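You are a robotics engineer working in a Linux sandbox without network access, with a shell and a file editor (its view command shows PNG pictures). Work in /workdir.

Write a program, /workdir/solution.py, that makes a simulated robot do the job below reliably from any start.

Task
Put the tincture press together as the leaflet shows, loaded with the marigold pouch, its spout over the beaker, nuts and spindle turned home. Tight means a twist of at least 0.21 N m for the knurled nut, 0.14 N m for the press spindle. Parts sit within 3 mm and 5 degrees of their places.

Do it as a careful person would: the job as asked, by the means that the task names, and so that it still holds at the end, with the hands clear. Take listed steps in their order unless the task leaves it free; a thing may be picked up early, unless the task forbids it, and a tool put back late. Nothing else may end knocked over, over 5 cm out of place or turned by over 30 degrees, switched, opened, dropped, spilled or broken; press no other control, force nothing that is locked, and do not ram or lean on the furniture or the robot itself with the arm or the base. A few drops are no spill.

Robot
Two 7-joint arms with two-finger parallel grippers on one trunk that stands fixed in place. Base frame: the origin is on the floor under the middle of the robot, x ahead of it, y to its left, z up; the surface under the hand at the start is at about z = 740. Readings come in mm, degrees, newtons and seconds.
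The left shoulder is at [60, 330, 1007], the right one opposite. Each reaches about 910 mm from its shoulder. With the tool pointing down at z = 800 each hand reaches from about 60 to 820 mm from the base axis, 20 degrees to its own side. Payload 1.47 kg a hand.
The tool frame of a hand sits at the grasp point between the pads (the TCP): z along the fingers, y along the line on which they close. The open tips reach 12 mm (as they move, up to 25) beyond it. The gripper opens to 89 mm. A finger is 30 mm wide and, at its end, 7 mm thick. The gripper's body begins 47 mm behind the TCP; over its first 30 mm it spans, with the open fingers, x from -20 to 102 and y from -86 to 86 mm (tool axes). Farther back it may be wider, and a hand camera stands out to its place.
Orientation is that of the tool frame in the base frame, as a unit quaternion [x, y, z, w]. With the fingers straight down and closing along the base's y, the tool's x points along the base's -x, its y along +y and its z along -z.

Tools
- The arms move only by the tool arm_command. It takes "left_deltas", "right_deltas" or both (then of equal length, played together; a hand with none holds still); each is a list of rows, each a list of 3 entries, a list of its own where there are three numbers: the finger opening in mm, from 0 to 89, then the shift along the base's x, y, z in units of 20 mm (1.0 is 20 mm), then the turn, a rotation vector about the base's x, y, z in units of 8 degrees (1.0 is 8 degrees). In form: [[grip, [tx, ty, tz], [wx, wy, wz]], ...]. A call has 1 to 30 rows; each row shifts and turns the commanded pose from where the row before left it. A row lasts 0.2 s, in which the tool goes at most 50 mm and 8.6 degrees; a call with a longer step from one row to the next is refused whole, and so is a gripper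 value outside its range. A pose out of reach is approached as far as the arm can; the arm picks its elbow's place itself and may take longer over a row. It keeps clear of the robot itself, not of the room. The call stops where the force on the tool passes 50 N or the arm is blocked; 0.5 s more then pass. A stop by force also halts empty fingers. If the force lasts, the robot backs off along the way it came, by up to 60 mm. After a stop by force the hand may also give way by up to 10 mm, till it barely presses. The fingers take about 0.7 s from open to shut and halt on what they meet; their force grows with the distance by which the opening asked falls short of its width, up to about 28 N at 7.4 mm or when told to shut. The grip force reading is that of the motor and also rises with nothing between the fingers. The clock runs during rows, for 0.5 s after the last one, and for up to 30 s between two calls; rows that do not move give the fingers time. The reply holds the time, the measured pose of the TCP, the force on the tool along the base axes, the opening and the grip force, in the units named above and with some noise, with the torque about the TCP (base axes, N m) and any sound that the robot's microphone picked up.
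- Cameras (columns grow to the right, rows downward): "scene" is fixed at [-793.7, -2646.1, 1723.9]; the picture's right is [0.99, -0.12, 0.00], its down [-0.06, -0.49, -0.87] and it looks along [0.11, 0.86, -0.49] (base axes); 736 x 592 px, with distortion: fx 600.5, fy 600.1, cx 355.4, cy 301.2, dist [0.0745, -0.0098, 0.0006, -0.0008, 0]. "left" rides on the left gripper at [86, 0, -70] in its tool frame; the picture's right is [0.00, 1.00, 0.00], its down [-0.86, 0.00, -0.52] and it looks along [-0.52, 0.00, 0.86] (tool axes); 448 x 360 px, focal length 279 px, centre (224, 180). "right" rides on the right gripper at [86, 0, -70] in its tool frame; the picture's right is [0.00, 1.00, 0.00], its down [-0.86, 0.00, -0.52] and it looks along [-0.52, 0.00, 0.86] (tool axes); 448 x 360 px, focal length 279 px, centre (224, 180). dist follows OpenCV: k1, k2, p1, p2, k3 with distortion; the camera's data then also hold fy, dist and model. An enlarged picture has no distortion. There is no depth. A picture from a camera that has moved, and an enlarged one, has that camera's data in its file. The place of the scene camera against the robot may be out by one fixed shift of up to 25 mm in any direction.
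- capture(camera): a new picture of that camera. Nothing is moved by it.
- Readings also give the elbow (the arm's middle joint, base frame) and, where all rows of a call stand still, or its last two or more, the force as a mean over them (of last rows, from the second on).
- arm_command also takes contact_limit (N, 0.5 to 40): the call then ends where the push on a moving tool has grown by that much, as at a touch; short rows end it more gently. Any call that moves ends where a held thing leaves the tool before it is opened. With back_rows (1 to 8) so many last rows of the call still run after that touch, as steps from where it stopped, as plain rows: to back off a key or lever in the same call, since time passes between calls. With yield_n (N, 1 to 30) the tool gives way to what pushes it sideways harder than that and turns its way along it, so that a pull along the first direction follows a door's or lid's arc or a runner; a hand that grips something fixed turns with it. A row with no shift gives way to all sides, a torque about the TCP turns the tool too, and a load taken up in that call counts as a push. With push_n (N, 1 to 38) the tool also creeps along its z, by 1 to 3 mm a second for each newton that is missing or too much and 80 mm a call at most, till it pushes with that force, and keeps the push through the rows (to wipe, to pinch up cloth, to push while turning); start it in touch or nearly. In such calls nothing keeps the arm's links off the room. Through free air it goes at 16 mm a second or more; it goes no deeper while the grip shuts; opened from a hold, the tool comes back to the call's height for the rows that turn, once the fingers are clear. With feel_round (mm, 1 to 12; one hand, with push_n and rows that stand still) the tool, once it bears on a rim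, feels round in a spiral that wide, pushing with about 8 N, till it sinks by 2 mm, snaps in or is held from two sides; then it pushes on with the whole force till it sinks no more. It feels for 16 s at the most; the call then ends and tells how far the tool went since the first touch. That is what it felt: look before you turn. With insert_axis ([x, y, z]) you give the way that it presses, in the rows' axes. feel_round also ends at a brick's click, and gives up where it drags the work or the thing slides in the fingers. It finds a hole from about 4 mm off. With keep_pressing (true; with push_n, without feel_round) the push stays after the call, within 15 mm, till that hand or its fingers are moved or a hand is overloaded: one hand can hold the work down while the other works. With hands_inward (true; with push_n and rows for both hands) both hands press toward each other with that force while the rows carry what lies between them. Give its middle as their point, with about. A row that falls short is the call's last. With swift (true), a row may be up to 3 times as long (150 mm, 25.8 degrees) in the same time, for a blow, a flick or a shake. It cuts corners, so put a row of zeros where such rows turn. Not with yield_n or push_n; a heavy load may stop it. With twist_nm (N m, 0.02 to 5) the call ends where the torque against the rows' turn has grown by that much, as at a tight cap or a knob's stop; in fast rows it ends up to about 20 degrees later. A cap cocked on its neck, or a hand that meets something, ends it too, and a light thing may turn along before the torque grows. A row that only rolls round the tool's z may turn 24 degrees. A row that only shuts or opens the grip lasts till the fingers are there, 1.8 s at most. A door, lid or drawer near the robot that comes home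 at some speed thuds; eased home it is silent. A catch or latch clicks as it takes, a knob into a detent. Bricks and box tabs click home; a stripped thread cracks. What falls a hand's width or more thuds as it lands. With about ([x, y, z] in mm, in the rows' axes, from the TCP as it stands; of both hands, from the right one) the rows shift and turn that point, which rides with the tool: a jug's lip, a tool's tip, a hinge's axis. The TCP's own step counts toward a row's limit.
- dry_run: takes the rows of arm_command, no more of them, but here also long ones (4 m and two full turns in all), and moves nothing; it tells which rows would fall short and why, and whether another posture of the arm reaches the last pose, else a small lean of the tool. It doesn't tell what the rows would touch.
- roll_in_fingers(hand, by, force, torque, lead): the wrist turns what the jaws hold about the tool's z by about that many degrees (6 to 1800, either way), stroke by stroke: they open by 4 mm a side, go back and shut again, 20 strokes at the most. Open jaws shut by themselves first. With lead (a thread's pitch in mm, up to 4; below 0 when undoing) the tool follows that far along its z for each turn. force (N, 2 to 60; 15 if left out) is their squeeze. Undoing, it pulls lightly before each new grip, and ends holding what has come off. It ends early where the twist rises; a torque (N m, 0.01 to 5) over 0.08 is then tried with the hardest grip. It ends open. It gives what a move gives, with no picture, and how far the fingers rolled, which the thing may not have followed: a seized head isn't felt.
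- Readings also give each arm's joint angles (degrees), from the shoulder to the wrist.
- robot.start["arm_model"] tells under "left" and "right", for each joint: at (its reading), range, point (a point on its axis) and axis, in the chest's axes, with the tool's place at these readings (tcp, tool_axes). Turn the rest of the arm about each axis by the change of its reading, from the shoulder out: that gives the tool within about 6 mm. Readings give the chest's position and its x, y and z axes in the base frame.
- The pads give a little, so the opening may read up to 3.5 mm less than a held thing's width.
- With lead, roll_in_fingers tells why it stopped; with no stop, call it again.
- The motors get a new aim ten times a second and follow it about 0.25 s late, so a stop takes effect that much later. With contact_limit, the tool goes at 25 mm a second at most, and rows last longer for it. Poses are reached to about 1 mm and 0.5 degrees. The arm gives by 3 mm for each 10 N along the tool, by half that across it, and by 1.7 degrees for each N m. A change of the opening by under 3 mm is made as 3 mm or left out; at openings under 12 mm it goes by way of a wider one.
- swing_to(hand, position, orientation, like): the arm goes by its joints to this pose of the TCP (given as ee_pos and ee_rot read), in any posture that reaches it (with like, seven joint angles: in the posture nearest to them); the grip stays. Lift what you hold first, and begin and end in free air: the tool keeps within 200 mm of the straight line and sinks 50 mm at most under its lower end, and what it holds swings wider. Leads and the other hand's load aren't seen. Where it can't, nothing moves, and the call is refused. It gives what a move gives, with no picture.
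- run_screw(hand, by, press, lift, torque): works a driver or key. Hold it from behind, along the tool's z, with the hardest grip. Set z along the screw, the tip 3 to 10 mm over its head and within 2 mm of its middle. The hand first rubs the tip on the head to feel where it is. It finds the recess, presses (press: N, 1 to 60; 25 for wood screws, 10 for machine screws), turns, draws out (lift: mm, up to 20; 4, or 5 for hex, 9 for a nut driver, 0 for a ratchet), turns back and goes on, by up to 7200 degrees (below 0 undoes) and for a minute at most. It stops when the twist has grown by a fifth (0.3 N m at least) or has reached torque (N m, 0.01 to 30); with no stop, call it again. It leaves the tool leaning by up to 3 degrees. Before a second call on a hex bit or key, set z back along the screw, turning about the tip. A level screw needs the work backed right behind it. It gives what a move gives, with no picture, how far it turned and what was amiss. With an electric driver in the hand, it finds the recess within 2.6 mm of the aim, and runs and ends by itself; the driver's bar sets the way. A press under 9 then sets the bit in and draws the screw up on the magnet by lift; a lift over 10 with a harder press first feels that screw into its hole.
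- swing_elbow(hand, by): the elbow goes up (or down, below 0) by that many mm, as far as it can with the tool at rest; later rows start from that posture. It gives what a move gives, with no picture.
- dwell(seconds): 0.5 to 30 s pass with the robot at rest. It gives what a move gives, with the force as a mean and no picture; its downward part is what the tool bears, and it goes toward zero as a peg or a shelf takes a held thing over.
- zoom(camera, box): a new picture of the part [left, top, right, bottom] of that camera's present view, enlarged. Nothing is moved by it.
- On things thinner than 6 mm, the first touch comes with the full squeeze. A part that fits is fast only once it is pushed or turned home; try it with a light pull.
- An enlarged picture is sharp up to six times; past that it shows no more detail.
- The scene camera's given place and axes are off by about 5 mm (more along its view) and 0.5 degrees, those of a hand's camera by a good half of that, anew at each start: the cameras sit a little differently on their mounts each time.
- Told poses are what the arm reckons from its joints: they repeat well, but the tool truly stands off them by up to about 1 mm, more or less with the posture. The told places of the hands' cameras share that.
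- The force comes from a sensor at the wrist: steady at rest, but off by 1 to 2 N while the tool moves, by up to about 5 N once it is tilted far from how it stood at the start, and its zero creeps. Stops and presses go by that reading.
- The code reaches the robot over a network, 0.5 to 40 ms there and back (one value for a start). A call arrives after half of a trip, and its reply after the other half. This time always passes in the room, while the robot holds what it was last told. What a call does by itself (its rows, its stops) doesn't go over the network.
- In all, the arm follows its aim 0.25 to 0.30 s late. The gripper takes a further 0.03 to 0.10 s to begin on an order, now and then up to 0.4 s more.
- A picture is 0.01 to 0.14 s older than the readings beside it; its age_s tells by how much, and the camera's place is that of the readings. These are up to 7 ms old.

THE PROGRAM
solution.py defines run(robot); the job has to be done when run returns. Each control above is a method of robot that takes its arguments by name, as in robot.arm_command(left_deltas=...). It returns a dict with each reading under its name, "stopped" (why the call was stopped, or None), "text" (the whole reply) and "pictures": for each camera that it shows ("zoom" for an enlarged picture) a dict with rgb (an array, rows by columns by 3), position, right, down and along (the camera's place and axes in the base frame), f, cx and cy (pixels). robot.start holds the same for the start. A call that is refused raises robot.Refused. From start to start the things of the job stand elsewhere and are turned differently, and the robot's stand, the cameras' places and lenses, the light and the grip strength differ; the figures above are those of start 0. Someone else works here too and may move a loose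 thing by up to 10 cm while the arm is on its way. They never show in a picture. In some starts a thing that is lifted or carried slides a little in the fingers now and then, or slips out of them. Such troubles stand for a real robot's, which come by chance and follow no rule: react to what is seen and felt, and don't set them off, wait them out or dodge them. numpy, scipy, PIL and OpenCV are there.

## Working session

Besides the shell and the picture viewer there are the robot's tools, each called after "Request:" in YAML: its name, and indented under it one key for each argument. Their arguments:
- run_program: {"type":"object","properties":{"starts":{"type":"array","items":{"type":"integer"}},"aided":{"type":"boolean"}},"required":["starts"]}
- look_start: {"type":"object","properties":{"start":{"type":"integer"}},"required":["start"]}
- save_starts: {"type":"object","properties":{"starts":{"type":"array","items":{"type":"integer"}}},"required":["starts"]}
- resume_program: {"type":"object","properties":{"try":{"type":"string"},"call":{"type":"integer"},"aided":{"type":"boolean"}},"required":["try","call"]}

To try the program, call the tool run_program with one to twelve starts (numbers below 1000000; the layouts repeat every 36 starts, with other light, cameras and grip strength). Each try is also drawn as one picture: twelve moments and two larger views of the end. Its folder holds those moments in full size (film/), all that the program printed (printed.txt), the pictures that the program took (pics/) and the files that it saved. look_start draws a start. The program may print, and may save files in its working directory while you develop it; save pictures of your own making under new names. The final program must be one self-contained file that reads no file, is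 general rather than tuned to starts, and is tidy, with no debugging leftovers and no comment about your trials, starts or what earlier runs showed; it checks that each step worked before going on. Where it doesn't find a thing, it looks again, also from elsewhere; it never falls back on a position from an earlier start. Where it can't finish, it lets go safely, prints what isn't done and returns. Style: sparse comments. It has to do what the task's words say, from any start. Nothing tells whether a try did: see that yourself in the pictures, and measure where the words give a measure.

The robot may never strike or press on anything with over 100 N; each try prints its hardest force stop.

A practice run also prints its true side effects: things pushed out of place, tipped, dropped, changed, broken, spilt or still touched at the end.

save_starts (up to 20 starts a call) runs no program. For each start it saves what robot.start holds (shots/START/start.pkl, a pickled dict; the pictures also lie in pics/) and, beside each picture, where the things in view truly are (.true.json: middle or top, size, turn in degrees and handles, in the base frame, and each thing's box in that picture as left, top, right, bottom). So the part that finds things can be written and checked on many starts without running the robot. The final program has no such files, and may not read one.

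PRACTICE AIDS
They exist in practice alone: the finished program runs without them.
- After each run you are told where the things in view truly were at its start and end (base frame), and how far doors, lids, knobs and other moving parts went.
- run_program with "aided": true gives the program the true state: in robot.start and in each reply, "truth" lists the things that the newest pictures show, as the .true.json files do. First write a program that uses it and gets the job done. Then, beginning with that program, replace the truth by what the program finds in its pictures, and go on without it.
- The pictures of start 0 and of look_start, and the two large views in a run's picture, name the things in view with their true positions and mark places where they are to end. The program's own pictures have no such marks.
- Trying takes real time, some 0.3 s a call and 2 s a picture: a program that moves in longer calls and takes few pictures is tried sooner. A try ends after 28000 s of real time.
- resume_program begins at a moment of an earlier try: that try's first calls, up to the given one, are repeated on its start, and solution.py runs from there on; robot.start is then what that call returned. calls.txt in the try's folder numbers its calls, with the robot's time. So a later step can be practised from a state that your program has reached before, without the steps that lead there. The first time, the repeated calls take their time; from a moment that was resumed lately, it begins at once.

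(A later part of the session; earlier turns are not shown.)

View /tmp/a.png

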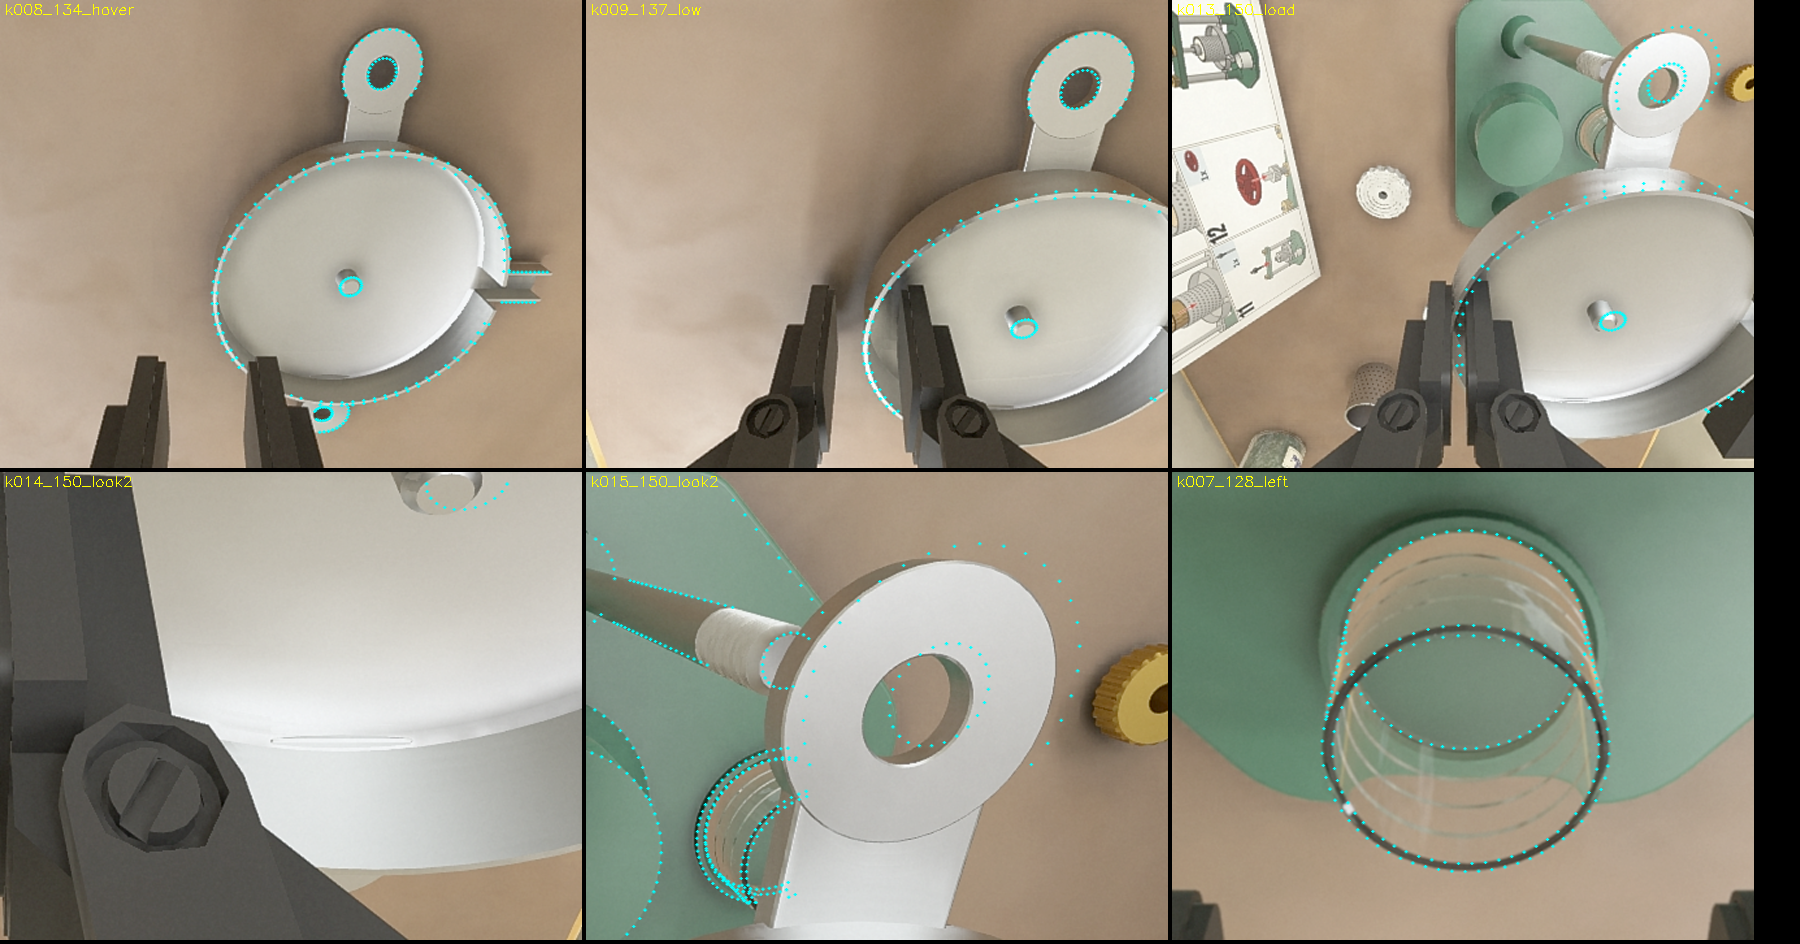

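```bash
cd /workdir; ls; ls src dev; wc -l src/*.py; cat src/a_head.py src/b_shape.py src/c_parts.py
```

```text
__pycache__
dev
pics
runs
shots
solution.py
src
start0
dev:
ba.py
base.py
build.sh
collect.py
collect2.py
curves.py
data.py
data2.py
e1.py
exp.py
exp2.py
fing.pkl
fing.py
go.py
hook.py
joint.pkl
joint.py
kin.py
lay.py
lib.py
m24.pkl
mont.py
mounts.pkl
rect.py
showlog.sh
t1.py
t2.py
t3.py
t4.py
t5.py
t6.py
view.py

src:
a_head.py
b_shape.py
c_parts.py
d_see.py
e_arm.py
f_plan.py
g_bench.py
h_job.py
  106 src/a_head.py
  131 src/b_shape.py
  150 src/c_parts.py
  370 src/d_see.py
  152 src/e_arm.py
  132 src/f_plan.py
  133 src/g_bench.py
  263 src/h_job.py
 1437 total
"""Assembles the tincture press.  Lengths are in mm, angles in degrees, poses are 4 x 4 matrices."""
import collections
import functools
import itertools
from dataclasses import dataclass

import cv2
import numpy as np
from scipy import ndimage
from scipy.spatial.transform import Rotation

TABLE = 740.0
UP = np.array([0.0, 0.0, 1.0])


class Trouble(Exception):
    """A step did not work."""


class Lost(Trouble):
    """A loose part is not where it was thought to be."""


# ---------------------------------------------------------------- poses

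def pose(position=(0, 0, 0), turn=(0, 0, 0)):
    """A pose from a position and a rotation vector, or a stack of poses from stacks of them."""
    position, turn = np.broadcast_arrays(np.asarray(position, float), np.asarray(turn, float))
    T = np.tile(np.eye(4), (*position.shape[:-1], 1, 1))
    T[..., :3, :3] = Rotation.from_rotvec(np.radians(turn).reshape(-1, 3)).as_matrix().reshape(T[..., :3, :3].shape)
    T[..., :3, 3] = position
    return T


def spin(angle):
    return pose(turn=np.multiply.outer(angle, UP))


def tool_pose(position, yaw, tilt=0.0, roll=0.0):
    """Fingers down, the camera's side toward yaw; tilt swings the finger tips toward that side."""
    T = spin(yaw) @ pose(turn=np.multiply.outer(tilt, (0, -1, 0)))
    return pose(position) @ T @ pose(turn=np.multiply.outer(np.add(roll, 180), (1, 0, 0)))


def tool_angles(T):
    yaw, pitch, roll = Rotation.from_matrix(T[:3, :3]).as_euler("ZYX", degrees=True)
    return np.array([yaw, -pitch, wrap(roll - 180)])


def inverse(T):
    return np.linalg.inv(T)


def apply(T, points):
    return np.asarray(points, float) @ np.swapaxes(T[..., :3, :3], -1, -2) + (T[:, None] if T.ndim > 2 else T)[..., :3, 3]


def raised(T, height):
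    return pose(height * UP) @ T


def turned(T, turn, about):
    return pose(about, turn) @ pose(-np.asarray(about)) @ T


def turn_between(A, B):
    return Rotation.from_matrix(B[:3, :3] @ A[:3, :3].T).as_rotvec(degrees=True)


def bearing(v):
    return np.degrees(np.arctan2(v[..., 1], v[..., 0]))


def yaw_of(T):
    return bearing(T[..., :3, 0])


def lean_of(T):
    return float(np.degrees(np.arccos(np.clip(T[2, 2], -1, 1))))


def wrap(angle, period=360.0):
    return (angle + period / 2) % period - period / 2


def heading(angle):
    a = np.radians(angle)
    return np.stack([np.cos(a), np.sin(a), 0 * a], -1)


def length(v):
    return np.linalg.norm(v, axis=-1)


def unit(v):
    return v / np.maximum(length(v), 1e-9)[..., None]


def grid(*axes):
    return np.stack(np.meshgrid(*axes, indexing="ij"), -1).reshape(-1, len(axes)).astype(float)


def span(reach, step):
    return np.arange(-reach, reach + step / 2, step)


# ---------------------------------------------------------------- shapes

class Shape:
    """A part in its own frame (origin at the middle of its foot): solids, and the edges that a picture shows."""

    def __init__(self, glass=False):
        self.drums, self.boxes, self.walls, self.sides, self.curves, self.details = [], [], [], [], [], []
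        self.glass = glass

    def drum(self, radius, z0, z1, bore=0.0, at=(0, 0)):
        self.drums.append((*at, bore, radius, z0, z1))
        return self

    def box(self, x0, x1, y0, y1, z0, z1):
        self.boxes.append(np.sort([[x0, y0, z0], [x1, y1, z1]], 0).astype(float))
        return self

    def ring(self, radius, z, at=(0, 0), arc=(0, 360)):
        count = int(np.clip(radius * 3, 24, 72) * (arc[1] - arc[0]) / 360)
        out = heading(arc[0] + (np.arange(count) + 0.5) / count * (arc[1] - arc[0]))
        self.curves.append((radius * out + [*at, z], np.cross(UP, out)))
        return self

    def line(self, a, b, spacing=3.0):
        a, b = np.array([a, b], float)
        count = max(3, int(length(b - a) / spacing))
        self.curves.append((a + (np.arange(count)[:, None] + 0.5) / count * (b - a), np.tile(unit(b - a), (count, 1))))
        return self

    def square(self, half, z):
        for out in heading(np.arange(4) * 90):
            middle, along = half * out + z * UP, 0.75 * half * np.cross(UP, out)
            self.line(middle - along, middle + along, half / 6)
        return self

    def side(self, a, b, z0, z1):
        """An upright face that runs from a to b with the solid on its left; its outline counts as an edge."""
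        self.sides.append((*Shape().line((*a, 0), (*b, 0), 5).curves[0], z0, z1))
        return self

    def wall(self, radius, z0, z1, at=(0, 0)):
        self.walls.append((*at, radius, z0, z1))
        return self

    def edges(self, eye, close=False):
        """Points and tangents of the edges, with the outlines as seen from eye."""
        curves = self.curves + self.details * close
        for points, tangents, z0, z1 in self.sides:
            facing = np.cross(tangents[0], UP) @ (eye - points[0]) > 0
            curves.append((points + (z0 if facing else z1) * UP, tangents))
        for x, y, radius, z0, z1 in self.walls:
            away = eye[:2] - (x, y)
            if length(away) > 1.6 * radius:
                zs = np.linspace(z0, z1, int(np.clip((z1 - z0) / 2, 5, 20)))
                for out in heading(bearing(away) + np.degrees(np.arccos(radius / length(away))) * np.array([-1, 1])):
                    curves.append(((x, y, 0) + radius * out + zs[:, None] * UP, np.tile(UP, (len(zs), 1))))
        return np.vstack([c[0] for c in curves]), np.vstack([c[1] for c in curves])

    def hides(self, points, eye, grow):
        """Which of the points its solids, grown by so much, hide from eye."""
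        hidden = np.zeros(len(points), bool)
        if self.glass:
            return hidden
        ray = eye - points
        ray = np.where(np.abs(ray) < 1e-9, 1e-9, ray)
        for low, high in self.boxes:
            a, b = (low - grow - points) / ray, (high + grow - points) / ray
            enter, leave = np.minimum(a, b).max(1), np.maximum(a, b).min(1)
            hidden |= (enter < leave) & (leave > 0) & (enter < 1)
        for x, y, bore, radius, z0, z1 in self.drums:
            a, b = (z0 - grow - points[:, 2]) / ray[:, 2], (z1 + grow - points[:, 2]) / ray[:, 2]
            enter, leave = np.maximum(np.minimum(a, b), 0), np.minimum(np.maximum(a, b), 1)
            start, way = points[:, :2] - (x, y), ray[:, :2]
            nearest = np.clip(-(start * way).sum(1) / (way * way).sum(1), enter, np.maximum(enter, leave))
            near, r0, r1 = (length(start + t[:, None] * way) for t in (nearest, enter, leave))
            hidden |= (enter < leave) & (near < radius + grow) & (np.maximum(r0, r1) > (bore - grow if bore else -1))
        return hidden

    def prisms(self, T):
        """The solids at pose T as rows of x, y, yaw, half sizes, radius, bore and top."""
        rows = [(x, y, z1, 0, 0, radius, bore) for x, y, bore, radius, _, z1 in self.drums]
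        rows += [(*(low + high)[:2] / 2, high[2], *(high - low)[:2] / 2, 0, 0) for low, high in self.boxes]
        rows = np.array(rows, float)
        tops = apply(T, rows[:, :3])
        return np.column_stack([tops[:, :2], np.full(len(rows), yaw_of(T)), rows[:, 3:], tops[:, 2]])

    def underside(self):
        points = [(x, y, z0) + radius * heading(np.arange(0, 360, min(60, 600 / radius)))
                  for x, y, _, radius, z0, _ in self.drums]
        points += [grid(*(np.linspace(a, b, 2 + int((b - a) / 12)) for a, b in zip(low[:2], high[:2])), low[2:])
                   for low, high in self.boxes]
        return np.vstack(points)


def finger_reach(gap):
    """How far the finger tips stand beyond the TCP."""
    return np.sqrt(55 ** 2 - (np.clip(gap, 0, 89) / 2 - 8.985) ** 2) - 30.04


def finger_shape(gap):
    shape, y, z = Shape(), gap / 2, finger_reach(gap)
    lines = [((-12, 0.12, -1.4), (11, 0.12, -1.4), 1.4), ((-14.5, 0.12, -5), (-14.5, 0.12, -34), 1.4),
             ((16.13, 7.04, -4), (16.13, 7.04, -9 if gap > 70 else -12 if gap > 30 else -26), 0.6),
             ((16.13, 2.8, -2.66), (16.13, 6.2, -2.66), 0.35)]
    if gap < 60:
        lines.append(((7.83, 14.07, -12), (7.83, 14.07, -30), 1.5))
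    if gap < 30:
        lines.append(((7.83, 9.5, -11.47), (7.83, 12.3, -11.47), 0.35))
    for s in (-1, 1):
        for a, b, spacing in lines:
            shape.line(np.add(a, (0, y, z)) * (1, s, 1), np.add(b, (0, y, z)) * (1, s, 1), spacing)
        shape.box(-15, 16, s * y, s * (y + 7), z - 45, z - 1)
        shape.box(-8, 8, s * (y + 7), s * (y + 14), z - 45, z - 11)
        shape.box(-14, 14, s * (y + 2), s * (y + 50), -75, z - 35)
    return shape


def gripper_balls(gap):
    """The gripper and its camera as rows of x, y, z and radius in the tool frame."""
    y, z = gap / 2, finger_reach(gap)
    half = [grid((-16, -8, 0, 8, 16), (y, y + 7), z - np.array([0, 12, 24, 36]), [0]),
            grid((-8, 0, 8), [y + 14], z - np.array([9, 19, 29]), [0]),
            np.linspace((0, y + 9, z - 44, 14), (0, 42 + 0.38 * gap, -41 - 0.3 * gap, 14), 4),
            np.linspace((0, 42 + 0.38 * gap, -41 - 0.3 * gap, 14), (0, 40, -100, 14), 4)[1:],
            [(4, 30, -70, 25), (4, 10, -70, 25), (0, 16, -110, 38), (0, 16, -135, 38)]]
    half = np.vstack(half)
    middle = [[(-45, 0, -92, 20), (-45, 0, -110, 20), (93, 0, -80, 23), (72, 0, -95, 14), (52, 0, -110, 14)],
              grid([0], [0], np.arange(-160, -281, -30), [43])]
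    return np.vstack([half, half * (1, -1, 1, 1), *middle])


# ---------------------------------------------------------------- the parts

RODS = ((0, 72), (0, -72))
ROD_TOP = 211.4


@dataclass(eq=False)
class Kind:
    name: str
    shape: Shape
    radius: float       # of the room that it takes on the table
    rings: list         # radius and height of the circles that it is spotted by
    probe: tuple        # radius and height of the circle where its colour is read
    tint: tuple         # log of red to green and of blue to green against the table's, and their scatter
    period: float = 0   # the turn after which it looks the same; 0 if it is round
    width: float = 0    # between the fingers
    low: float = 0      # of the finger tips above its foot
    lift: float = 45    # till it is free of where it stood
    stand: float = 0    # of its foot above the table, in the rack
    rack: Shape = None  # the piece of the rack that it stands in


def base_shape():
    shape = Shape().drum(33, 0, 58).drum(40, 0, 16).box(-45, 50, -97, 97, 0, 13).box(-112, 0, -42, 42, 0, 13)
    shape.ring(33, 58).ring(40, 14).ring(22, 16, (-80.3, 0)).ring(24.8, 16, (-80.3, 0))
    shape.side((50, -76), (50, 76), 0, 13).side((-112, 24), (-112, -24), 0, 13)
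    shape.side((28, 97), (-34, 97), 0, 13).side((-34, -97), (28, -97), 0, 13)
    shape.side((-49, 92), (-104, 43), 0, 13).side((-104, -43), (-49, -92), 0, 13)
    for at in RODS:
        shape.drum(10.9, 0, 58, at=at).ring(10.9, 58, at)
    return shape


def pan_shape():
    shape = Shape().drum(52.5, 0, 4).drum(52.5, 0, 20, 51).drum(4, 0, 12).box(-73, -52, -6.5, 6.5, 0, 12)
    shape.ring(52.5, 20, arc=(-170, 170)).ring(50.7, 20, arc=(-170, 170)).ring(4, 11.5)
    for s, at in zip((1, -1), RODS):
        shape.drum(12, 0, 5, 4.5, at).box(-8, 8, s * 52, s * 66, 0, 5)
        shape.ring(12, 5, at, (s * 90 - 125, s * 90 + 125)).ring(4.35, 5, at)
        shape.line((-55, s * 6.5, 12), (-72, s * 6.5, 12), 1.5)
    return shape


def bar_shape():
    shape = Shape().box(-14, 14, -88, 88, 0, 16).drum(12, 16, 24, 6.4).ring(12, 24).ring(7.8, 24)
    for s, at in zip((1, -1), RODS):
        shape.ring(4.6, 16, at).side((s * 13.9, -s * 84), (s * 13.9, s * 84), 0, 16).side((s * 11, s * 88), (-s * 11, s * 88), 0, 16)
    return shape


def wheel_shape():
    shape = Shape().drum(38, 2, 8, 30).drum(35, 0, 10, 33).box(-12, 12, -12, 12, 0, 20)
    shape.ring(39, 5).ring(29, 5).square(12, 20).square(7.3, 20)
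    for out in heading(np.arange(4) * 90):
        for across in (-4, 4):
            shape.line(*(r * out + across * np.cross(UP, out) + 5 * UP for r in (14, 27)))
    return shape


def drain_shape():
    shape = Shape().drum(26, 0, 12).ring(25, 12).ring(4.4, 12).wall(25.6, 1, 11)
    shape.details = round_shape(26, 12, [(r + step, 12) for r in (9.6, 13.6, 17.6, 21.6) for step in (0, 1.35)]).curves
    return shape


def spindle_shape():
    shape = Shape().drum(5, 0, 57).drum(6, 57, 85).drum(13.5, 85, 99).drum(4.9, 99, 115)
    return shape.ring(13.7, 99).ring(13.8, 85.5).wall(14, 86, 98).wall(5, 36, 55)


def head_shape():
    shape = Shape().box(-4.9, 4.9, -4.9, 4.9, 0, 16).square(5, 16.2).square(5, 0)
    for corner in 5 * np.sqrt(2) * heading(45 + np.arange(4) * 90):
        shape.line(corner + 2 * UP, corner + 15 * UP, 2)
    return shape


def round_shape(radius, height, rings, bore=0.0, wall=None, glass=False):
    shape = Shape(glass).drum(radius, 0, height, bore)
    for ring in rings:
        shape.ring(*ring)
    return shape.wall(radius, *wall) if wall else shape


GREY = (-0.15, 0.15, 0.2)
GOLD = (-0.03, -0.7, 0.2)
BASE = Kind("press base", base_shape(), 100, [(33, 58), (40, 14)], (22, 58), (-0.7, 0.1, 0.2), 360)
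ROD = Kind("rod", Shape().drum(3.84, 58, ROD_TOP - 1).ring(3, ROD_TOP).wall(3.84, 120, 185), 4, [], (), ())
BEAKER = Kind("beaker", round_shape(21, 38, [(21, 38), (19.45, 38), (21, 0.5)], wall=(2, 36), glass=True), 21,
              [(20.2, 38)], (10, 10), (-0.05, 0.05, 0.25), width=41, low=21)
PAN = Kind("juice pan", pan_shape(), 60, [(52, 20)], (30, 4), GREY, 360, width=4.9, low=6)
DRAIN = Kind("drain plate", drain_shape(), 26, [(25.3, 12), (4.4, 12)], (24, 12), GREY, width=52, low=2.5)
BASKET = Kind("press basket", round_shape(29, 62, [(29.1, 62), (26.8, 62), (29, 0)], 26.7, (4, 58)), 29,
              [(28, 62)], (28, 62), GREY, width=57.5, low=42)
POUCH = Kind("marigold pouch", Shape().drum(23.5, 6, 36).drum(20, 0, 42).ring(24.3, 28).ring(20.5, 42).wall(24.3, 12, 30), 25,
             [(23.5, 32)], (12, 42), (-0.05, -0.25, 0.12), width=46.5, low=28)
PLATE = Kind("pressing plate", round_shape(26, 8, [(26, 8), (26, 0.5), (11.9, 24), (7.8, 24), (12, 8)]).drum(12, 8, 24, 5.5).wall(12, 9, 23),
             26, [(26, 8), (12, 24), (8, 24)], (20, 8), GREY, width=23.7, low=10)
TUBE = Kind("spacer tube", round_shape(9, 112, [(8.9, 112), (5.85, 112), (9, 0)], 4.7, (6, 108)), 9,
            [(9, 112), (5.5, 112)], (7.5, 112), GREY, width=17.6, low=91, lift=55,
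            stand=8, rack=Shape().box(-22, 22, -35, 35, -8, 0).drum(4, 0, 55))
BAR = Kind("crossbar", bar_shape(), 20, [(12, 24), (7.5, 24)], (10, 24), GOLD, 180, width=28, low=2.5)
NUT = Kind("knurled nut", Shape().drum(13.5, 5, 15).drum(13, 5, 16, 4.3).drum(9, 0, 5).ring(13.05, 16).ring(4.3, 16).ring(13.7, 5).wall(14, 6, 14),
           14, [(13.5, 16), (4.3, 16)], (9, 16), GOLD, width=27.7, low=3.5)
SPINDLE = Kind("press spindle", spindle_shape(), 14, [(13.7, 99)], (10.5, 99), GREY, width=27.7, low=83,
               stand=4, rack=Shape().box(-25, 25, -25, 25, -4, 32))
HEAD = Kind("square head of the spindle", head_shape(), 7, [], (), (), 90)
WHEEL = Kind("handwheel", wheel_shape(), 39, [(39, 5), (29, 5)], (34, 9), (0.9, 0.15, 0.3), 90, width=23.9, low=11.5)


@dataclass(eq=False)
class Step:
    kind: Kind
    onto: Kind
    seat: tuple         # of its foot in the frame of that part, where it is let go
    depth: float        # that it slides on
    sink: float = 0     # that it goes on from there, by its weight or its thread
    pitch: float = 0
    tight: float = 0    # N m


LEAFLET = (
    Step(BEAKER, BASE, (-80.3, 0, 14), 3),
    Step(PAN, BASE, (0, 0, 58), ROD_TOP - 58),
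    Step(DRAIN, PAN, (0, 0, 4), 8),
    Step(BASKET, DRAIN, (0, 0, 0), 12),
    Step(POUCH, BASKET, (0, 0, 34), 28, 22),
    Step(PLATE, BASKET, (0, 0, 54), 8),
    *(Step(TUBE, BASE, (*at, 63), ROD_TOP - 63) for at in RODS),
    Step(BAR, BASE, (0, 0, 175), ROD_TOP - 175),
    *(Step(NUT, BASE, (*at, 198.5), ROD_TOP - 198.5, 7.5, 1.25, 0.21) for at in RODS),
    Step(SPINDLE, BAR, (0, 0, -34), 58, 11, 3, 0.14),
    Step(WHEEL, HEAD, (0, 0, 0), 16),
)


class Part:
    def __init__(self, kind, place):
        self.kind, self.shape, self.place = kind, kind.shape, place

    @property
    def at(self):
        return self.place[:3, 3]

    def outline(self, margin):
        """Points round the part, so far out."""
        points = self.shape.edges(np.array([500.0, 0.0, 500.0]))[0]
        return apply(self.place, (points[::3, None] + margin * heading(np.arange(0, 360, 90))).reshape(-1, 3))
```

```bash
cd /workdir; cat src/d_see.py
```

```text
# ---------------------------------------------------------------- pictures

def sample(image, pixels):
    flat = pixels.reshape(-1, 2).astype(np.float32)
    rows = np.resize(flat, (-(-len(flat) // 1000), 1000, 2))
    values = cv2.remap(image, rows, None, cv2.INTER_LINEAR, borderMode=cv2.BORDER_REPLICATE)
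    return values.reshape(len(rows) * 1000, -1)[:len(flat)].reshape(*pixels.shape[:-1], -1)


def edge_field(tone, blur):
    """Cosine and sine of twice the direction across the edge at each pixel, fading where it is faint."""
    smooth = cv2.GaussianBlur(tone, (0, 0), blur)
    gx, gy = (cv2.Sobel(smooth, -1, *order, scale=1 / 8) for order in ((1, 0), (0, 1)))
    xx, yy, xy = (np.einsum("ijk,ijk->ij", a, b) for a, b in ((gx, gx), (gy, gy), (gx, gy)))
    field = cv2.GaussianBlur(np.dstack([xx - yy, 2 * xy, xx + yy]), (0, 0), blur)
    return field[..., :2] / (field[..., 2:] + 0.05 / (0.64 + blur ** 2))


def chroma(rgb):
    logs = np.log(rgb.astype(np.float32) + 4)
    return logs[..., ::2] - logs[..., 1:2]


def told_camera(data):
    T = pose(data["position"])
    T[:3, :3] = Rotation.from_matrix(np.stack([data[axis] for axis in ("right", "down", "along")], 1)).as_matrix()
    return T


class Picture:
    def __init__(self, data, arm):
        self.rgb, self.f = data["rgb"], data["f"]
        self.centre = np.array([data["cx"], data["cy"]]) - 0.5
        self.told = told_camera(data)
        self.arm, self.tool, self.fingers = arm, self.told @ inverse(arm.camera), finger_shape(arm.gap)
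        self.load, self.grasp = arm.load, arm.grasp
        self.fields = {}

    def tone(self):
        return cv2.GaussianBlur(np.sqrt(self.rgb.astype(np.float32) + 4), (0, 0), 0.8)

    @property
    def camera(self):
        return self.told @ self.arm.mount

    @property
    def eye(self):
        return self.camera[:3, 3]

    def project(self, points):
        local = (points - self.eye) @ self.camera[:3, :3]
        return self.centre + self.f * local[..., :2] / np.maximum(local[..., 2:], 1.0)

    def lift(self, pixels, z):
        """The points at height z that these pixels show."""
        flat = (np.asarray(pixels, float) - self.centre) / self.f
        rays = np.concatenate([flat, np.ones_like(flat[..., :1])], -1) @ self.camera[:3, :3].T
        return self.eye + rays * ((z - self.eye[2]) / np.minimum(rays[..., 2:], -0.05))

    def scale(self, point):
        """Pixels to the mm at this point."""
        return self.f / max((point - self.eye) @ self.camera[:3, 2], 20.0)

    def inside(self, pixels):
        return ((pixels > 4) & (pixels < np.array(self.rgb.shape[1::-1]) - 5)).all(-1)

    def shows(self, points, parts=()):
        """Which of the points lie in view and behind neither the fingers, what they hold, nor one of the parts."""
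        seen = self.inside(self.project(points))
        solids = [(self.fingers, self.tool, 0.8), *((part.shape, part.place, -0.4) for part in parts)]
        if self.load and self.load not in parts:
            solids.append((self.load.shape, self.tool @ self.grasp, 1.5))
        for shape, place, grow in solids:
            if seen.any():
                back = inverse(place)
                seen[seen] = ~shape.hides(apply(back, points[seen]), apply(back, self.eye), grow)
        return seen

    def edges_of(self, parts, others=()):
        points, tangents = [], []
        for part in parts:
            p, t = part.shape.edges(apply(inverse(part.place), self.eye), bool(self.scale(part.at) > 2.5))
            points.append(apply(part.place, p))
            tangents.append(t @ part.place[:3, :3].T)
        points, tangents = np.vstack(points), np.vstack(tangents)
        seen = self.shows(points, [*parts, *(other for other in others if other not in parts)])
        return points[seen], tangents[seen]

    def normals(self, points, tangents):
        along = unit(self.project(points + 0.2 * tangents) - self.project(points))
        return np.stack([-along[..., 1], along[..., 0]], -1)

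    def support(self, points, tangents, blur):
        """For each edge point, from -1 to 1, how well an edge of the picture runs within about blur mm of it."""
        blur = float(np.clip(np.round(blur * self.scale(points.reshape(-1, 3).mean(0))), 0.6, 12))
        if blur not in self.fields:
            self.fields[blur] = edge_field(self.tone, blur)
        field, (x, y) = sample(self.fields[blur], self.project(points)), np.moveaxis(self.normals(points, tangents), -1, 0)
        return field[..., 0] * (x * x - y * y) + field[..., 1] * 2 * x * y

    def find_edges(self, pixels, normals, reach):
        """The strongest edge within reach pixels along each normal: its offset and its strength."""
        step = max(0.5, reach / 16)
        offsets = span(reach + 2 * step, step)
        along = np.stack([normals[:, 1], -normals[:, 0]], 1)
        probes = pixels[:, None] + offsets[:, None] * normals[:, None]
        profile = sum(sample(self.tone, probes + k * along[:, None]) for k in (-1.5, 0, 1.5)) / 3
        slope = length(profile[:, 2:] - profile[:, :-2]) / (2 * step)
        before, here, after = slope[:, :-2], slope[:, 1:-1], slope[:, 2:]
        peak = (here >= before) & (here > after)
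        offsets = offsets[2:-2]
        best = np.argmax(peak * np.sqrt(here) * np.exp(-0.5 * (offsets / (0.7 * reach)) ** 2), 1)
        a, b, c = (v[np.arange(len(best)), best] for v in (before, here, after))
        shift = np.clip(0.5 * (a - c) / np.minimum(a - 2 * b + c, -1e-6), -0.5, 0.5)
        return offsets[best] + shift * step, np.where(peak.any(1), b, 0.0)


def adjust(model, spread, reaches):
    """Finds the small change that lays a model's edges on those of the pictures.

    model(change) gives a list of (picture, place, tangents), where place(change) gives the edge points; spread is
    how large each entry of the change is expected to be; reaches are the search widths in mm, one for each round.
    Returns the change and the share of the edge points that agree with it.
    """
    spread = np.array(spread, float)
    change = np.zeros(len(spread))
    free = np.flatnonzero(spread)
    agree = 0.0
    for reach in reaches:
        found = []
        for picture, place, tangents in model(change):
            if len(tangents) < 6:
                continue
            points = place(change)
            pixels, normals = picture.project(points), picture.normals(points, tangents)
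            scale = picture.scale(points.mean(0))
            width = max(reach * scale, 2.0)
            offset, strength = picture.find_edges(pixels, normals, width)
            moved = [picture.project(place(change + 0.02 * np.eye(len(change))[k])) - pixels for k in free]
            slope = np.stack([(m * normals).sum(1) for m in moved], 1) / 0.02 / scale
            clear = strength ** 2 / (strength ** 2 + 0.12 ** 2)
            found.append((offset / scale, slope, clear, clear / (1 + len(points) / 60), np.full(len(points), width / scale)))
        if not found:
            return change, 0.0
        miss, slope, clear, weight, size = (np.concatenate(column) for column in zip(*found))
        step = np.zeros(len(free))
        for narrowing in (0.8, 0.5, 0.35, 0.25):
            w = weight / (1 + ((miss - slope @ step) / (narrowing * size)) ** 2) ** 2 / (0.6 * size) ** 2
            normal = slope.T @ (slope * w[:, None]) + np.diag(spread[free] ** -2.0)
            step = np.linalg.solve(normal, slope.T @ (w * miss) - change[free] / spread[free] ** 2)
        change[free] += step
        agree = float(np.mean((np.abs(miss - slope @ step) < 0.55 * size) & (clear > 0.3)))
    return change, agree


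def refine(parts, pictures, others, spread, reaches=(2, 1.2, 0.7, 0.5), frame=None):
    """Moves the parts as one body, by shifts and turns in frame, till they fit the pictures; returns how well."""
    frame = parts[0].place if frame is None else frame
    starts = [inverse(frame) @ part.place for part in parts]

    def move(change):
        there = frame @ pose(change[:3], change[3:])
        for part, start in zip(parts, starts):
            part.place = there @ start
        return there

    def model(change):
        back = inverse(move(change))
        for picture in pictures:
            points, tangents = picture.edges_of(parts, others)
            yield picture, lambda c, home=apply(back, points): apply(frame @ pose(c[:3], c[3:]), home), tangents

    change, agree = adjust(model, spread, reaches)
    move(change)
    return agree


def rate(parts, pictures, others, motions, blur):
    """How well the pictures bear out the parts' edges after each of these motions."""
    total, count = np.zeros(len(motions)), 10
    for picture in pictures:
        points, tangents = picture.edges_of(parts, others)
        if len(points):
            thin = 1 + len(points) * len(motions) // 150000
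            turn = np.swapaxes(motions[:, :3, :3], 1, 2)
            total += thin * picture.support(apply(motions, points[::thin]), tangents[::thin] @ turn, blur).sum(1)
            count += len(points)
    return total / count


def search(parts, pictures, others, changes, blur, frame=None):
    """Moves the parts by the best of these changes (shifts and turns in frame); returns its rating."""
    frame = parts[0].place if frame is None else frame
    motions = frame @ pose(changes[:, :3], changes[:, 3:]) @ inverse(frame)
    rating = rate(parts, pictures, others, motions, blur)
    for part in parts:
        part.place = motions[rating.argmax()] @ part.place
    return rating.max()


def calibrate(arm, finger_views, press=(), press_views=()):
    """Corrects the camera's place on the hand from pictures of the fingers and, if given, of the press."""
    def remounted(picture, change):
        return picture.camera @ inverse(pose(change[..., :3], change[..., 3:6])) @ inverse(picture.camera)

    def fingers(picture):
        points, tangents = picture.fingers.edges(picture.eye)
        points, tangents = apply(picture.tool, points), tangents @ picture.tool[:3, :3].T
        inside = picture.inside(picture.project(points))
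        return points[inside], tangents[inside]

    def shifted(change):
        return press[0].place @ pose(change[6:9], change[9] * UP) @ inverse(press[0].place)

    def model(_):
        for picture in finger_views:
            points, tangents = fingers(picture)
            yield picture, lambda c, view=picture, p=points: apply(remounted(view, c), p), tangents
        for picture in press_views:
            points, tangents = picture.edges_of(press)
            yield picture, lambda c, view=picture, p=points: apply(remounted(view, c) @ shifted(c), p), tangents

    if not press:
        changes, rating = grid(span(7, 1), span(7, 1), span(12, 2), [0], [0], [0]), 0
        for picture in finger_views:
            points, tangents = fingers(picture)
            rating += picture.support(apply(remounted(picture, changes), points[::2]), tangents[::2], 0.4).sum(1)
        arm.mount = pose(changes[rating.argmax(), :3])
    spread = [2, 2, 3, 0.3, 0.3, 0.3] + [3, 3, 3, 1] * bool(press)
    change, agree = adjust(model, spread, (3, 2, 1.2, 0.8, 0.5, 0.4, 0.4)[0 if press else 2:])
    arm.mount = arm.mount @ pose(change[:3], change[3:6])
    if press:
        motion = shifted(change)
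        for part in press:
            part.place = motion @ part.place
    return agree


def flat_changes(reach, step, turns=(0,)):
    return grid(span(reach, step), span(reach, step), [0], [0], [0], turns)


# ---------------------------------------------------------------- finding the parts

CELL = 1.25
NEAR_CORNER, FAR_CORNER = np.array([140, -700]), np.array([1060, 720])


def plane(low, high, z, cell):
    xs, ys = (np.arange(a, b, cell) for a, b in zip(low, high))
    return grid(xs, ys, [z]).reshape(len(xs), len(ys), 3)


def ring_kernels(radius):
    half = int(radius / CELL) + 3
    down, across = np.mgrid[-half:half + 1, -half:half + 1] * CELL
    weight, angle = np.exp(-0.5 * ((np.hypot(down, across) - radius) / 0.8) ** 2), 2 * np.arctan2(down, across)
    return [(weight * wave(angle) / weight.sum()).astype(np.float32) for wave in (np.cos, np.sin)]


def tint_miss(kind, at, picture):
    """How far the colour at this place is from the kind's, in units of its scatter."""
    radius, z = kind.probe
    points = at + z * UP + radius * heading(np.arange(0, 360, 15))
    tint = np.median(chroma(sample(picture.rgb, picture.project(points))), 0) - picture.arm.table_tint
    return length(tint - kind.tint[:2]) / kind.tint[2]


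def ring_centres(kind, picture, low, high):
    """Places between low and high where the picture shows the kind's circles, with a score for each."""
    (rows, columns), floor = picture.rgb.shape[:2], TABLE + kind.stand
    corners = picture.lift(grid((0, columns), (0, rows)), floor + kind.rings[0][1])[:, :2]
    low, high = np.maximum(low - kind.rings[0][0], corners.min(0)), np.minimum(high + kind.rings[0][0], corners.max(0))
    if (high - low).min() < 2 * kind.rings[0][0]:
        return []
    response = 0
    for z, rings in itertools.groupby(kind.rings, key=lambda ring: ring[1]):
        points = plane(low, high, floor + z, CELL)
        pixels = picture.project(points)
        field = edge_field(sample(picture.tone, pixels), 0.6) * picture.inside(pixels)[..., None]
        kernels = [ring_kernels(radius) for radius, _ in rings]
        response += sum(cv2.filter2D(field[..., k], -1, pair[k], borderType=cv2.BORDER_CONSTANT)
                        for pair in kernels for k in (0, 1)) / len(kind.rings)
    peaks = np.argwhere((response == cv2.dilate(response, np.ones((13, 13), np.uint8))) & (response > 0.3))
    peaks = sorted(map(tuple, peaks), key=lambda peak: -response[peak])[:25]
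    places = [np.array([*points[peak][:2], floor]) for peak in peaks]
    return [(response[peak] - 0.04 * tint_miss(kind, at, picture) ** 2, at) for peak, at in zip(peaks, places)]


def crowds(kind, at, part):
    """Whether a part of this kind at that place would stand inside the other part."""
    solids = part.shape.prisms(part.place)
    solids[:, 6] = 0
    return gaps(np.array([[*at[:2], 0.0, 0.0]]), solids).min() < 0.7 * min(kind.radius, 50)


def rating(parts, pictures, others, blur=0.4):
    return rate(parts, pictures, others, np.eye(4)[None], blur)[0]


def locate(part, pictures, others, reach):
    """Fits an upright part that stands within reach of where it is thought to be; returns its rating."""
    turning = bool(part.kind.period)
    search([part], pictures, others, flat_changes(reach, 1.5, span(6, 3) if turning else [0]), 1.2)
    search([part], pictures, others, flat_changes(2.4, 0.4), 0.3)
    refine([part], pictures, others, (1, 1, 0, 0, 0, 2 * turning), (1.2, 0.8, 0.5, 0.5))
    return rating([part], pictures, others)


def face(part, pictures, blur):
    """Turns a part to the yaw that its edges bear out best."""
    places = part.place @ spin(np.arange(0, part.kind.period or 1, 3))
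    part.place = max(places, key=lambda place: rating([Part(part.kind, place)], pictures, [], blur))


def spot(kind, pictures, others, low, high):
    """Likely parts of this kind between the corners low and high, as pairs of a score and a part."""
    marks = [(*mark, picture) for picture in pictures for mark in ring_centres(kind, picture, low, high)]
    tried, found = [], []
    for _, at, picture in sorted(marks, key=lambda mark: -mark[0]):
        if len(tried) == 5 or any(length(at - old) < 8 for old in tried) or any(crowds(kind, at, other) for other in others):
            continue
        tried.append(at)
        part = Part(kind, pose(at))
        face(part, [picture], 1.5)
        top = at + kind.probe[1] * UP + kind.probe[0] * heading(np.arange(0, 360, 45))
        fits = []
        for view in pictures:
            if view.shows(top, others).mean() > 0.7:
                seen = Part(kind, part.place)
                refine([seen], [view], others, (3, 3, 0, 0, 0, 3 * bool(kind.period)), (4, 2, 1.2))
                shift = inverse(part.place) @ seen.place
                fits.append((rating([seen], [view], others, 0.6), tint_miss(kind, seen.at, view), *shift[:3, 3], yaw_of(shift)))
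        if fits:
            typical = np.median(fits, 0)
            part.place = part.place @ pose(typical[2:5], typical[5] * UP)
            found.append((typical[0] - 0.02 * np.min(fits, 0)[1] ** 2, part))
    return found


def take_stock(kinds, pictures, known, low=NEAR_CORNER, high=FAR_CORNER):
    """Parts of these kinds, the clearest first; what the pictures don't show is left out."""
    candidates = [candidate for kind in dict.fromkeys(kinds) for candidate in spot(kind, pictures, known, low, high)]
    wanted, found = list(kinds), []
    for score, part in sorted(candidates, key=lambda candidate: -candidate[0]):
        if score > 0.42 and part.kind in wanted and not any(crowds(part.kind, part.at, other) for other in found):
            log("spotted", part.kind.name, score, part.at, yaw_of(part.place))  # DEV
            wanted.remove(part.kind)
            found.append(part)
    return found


def table_tint(pictures):
    points = plane((480, -300), (700, 300), TABLE, 8).reshape(-1, 3)
    return np.median(np.vstack([chroma(sample(view.rgb, view.project(points)))[view.shows(points)] for view in pictures]), 0)


def bare_table(cells, pictures):
    """Which cells belong to the stretch of smooth, table-coloured surface that the pictures show."""
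    points, bare = cells.reshape(-1, 3), False
    for picture in pictures:
        pixels, smooth = picture.project(points), cv2.GaussianBlur(picture.rgb, (0, 0), 1.2)
        texture = cv2.morphologyEx(np.log(smooth + np.float32(4)), cv2.MORPH_GRADIENT, np.ones((9, 9), np.uint8))
        plain = length(chroma(sample(smooth, pixels)) - picture.arm.table_tint) < 0.17
        bare = bare | (picture.shows(points) & plain & (sample(texture, pixels).max(1) < 0.2))
    labels, _ = ndimage.label(ndimage.binary_opening(bare.reshape(cells.shape[:2]), np.ones((3, 3))))
    return labels == np.bincount(labels.ravel(), minlength=2)[1:].argmax() + 1
```

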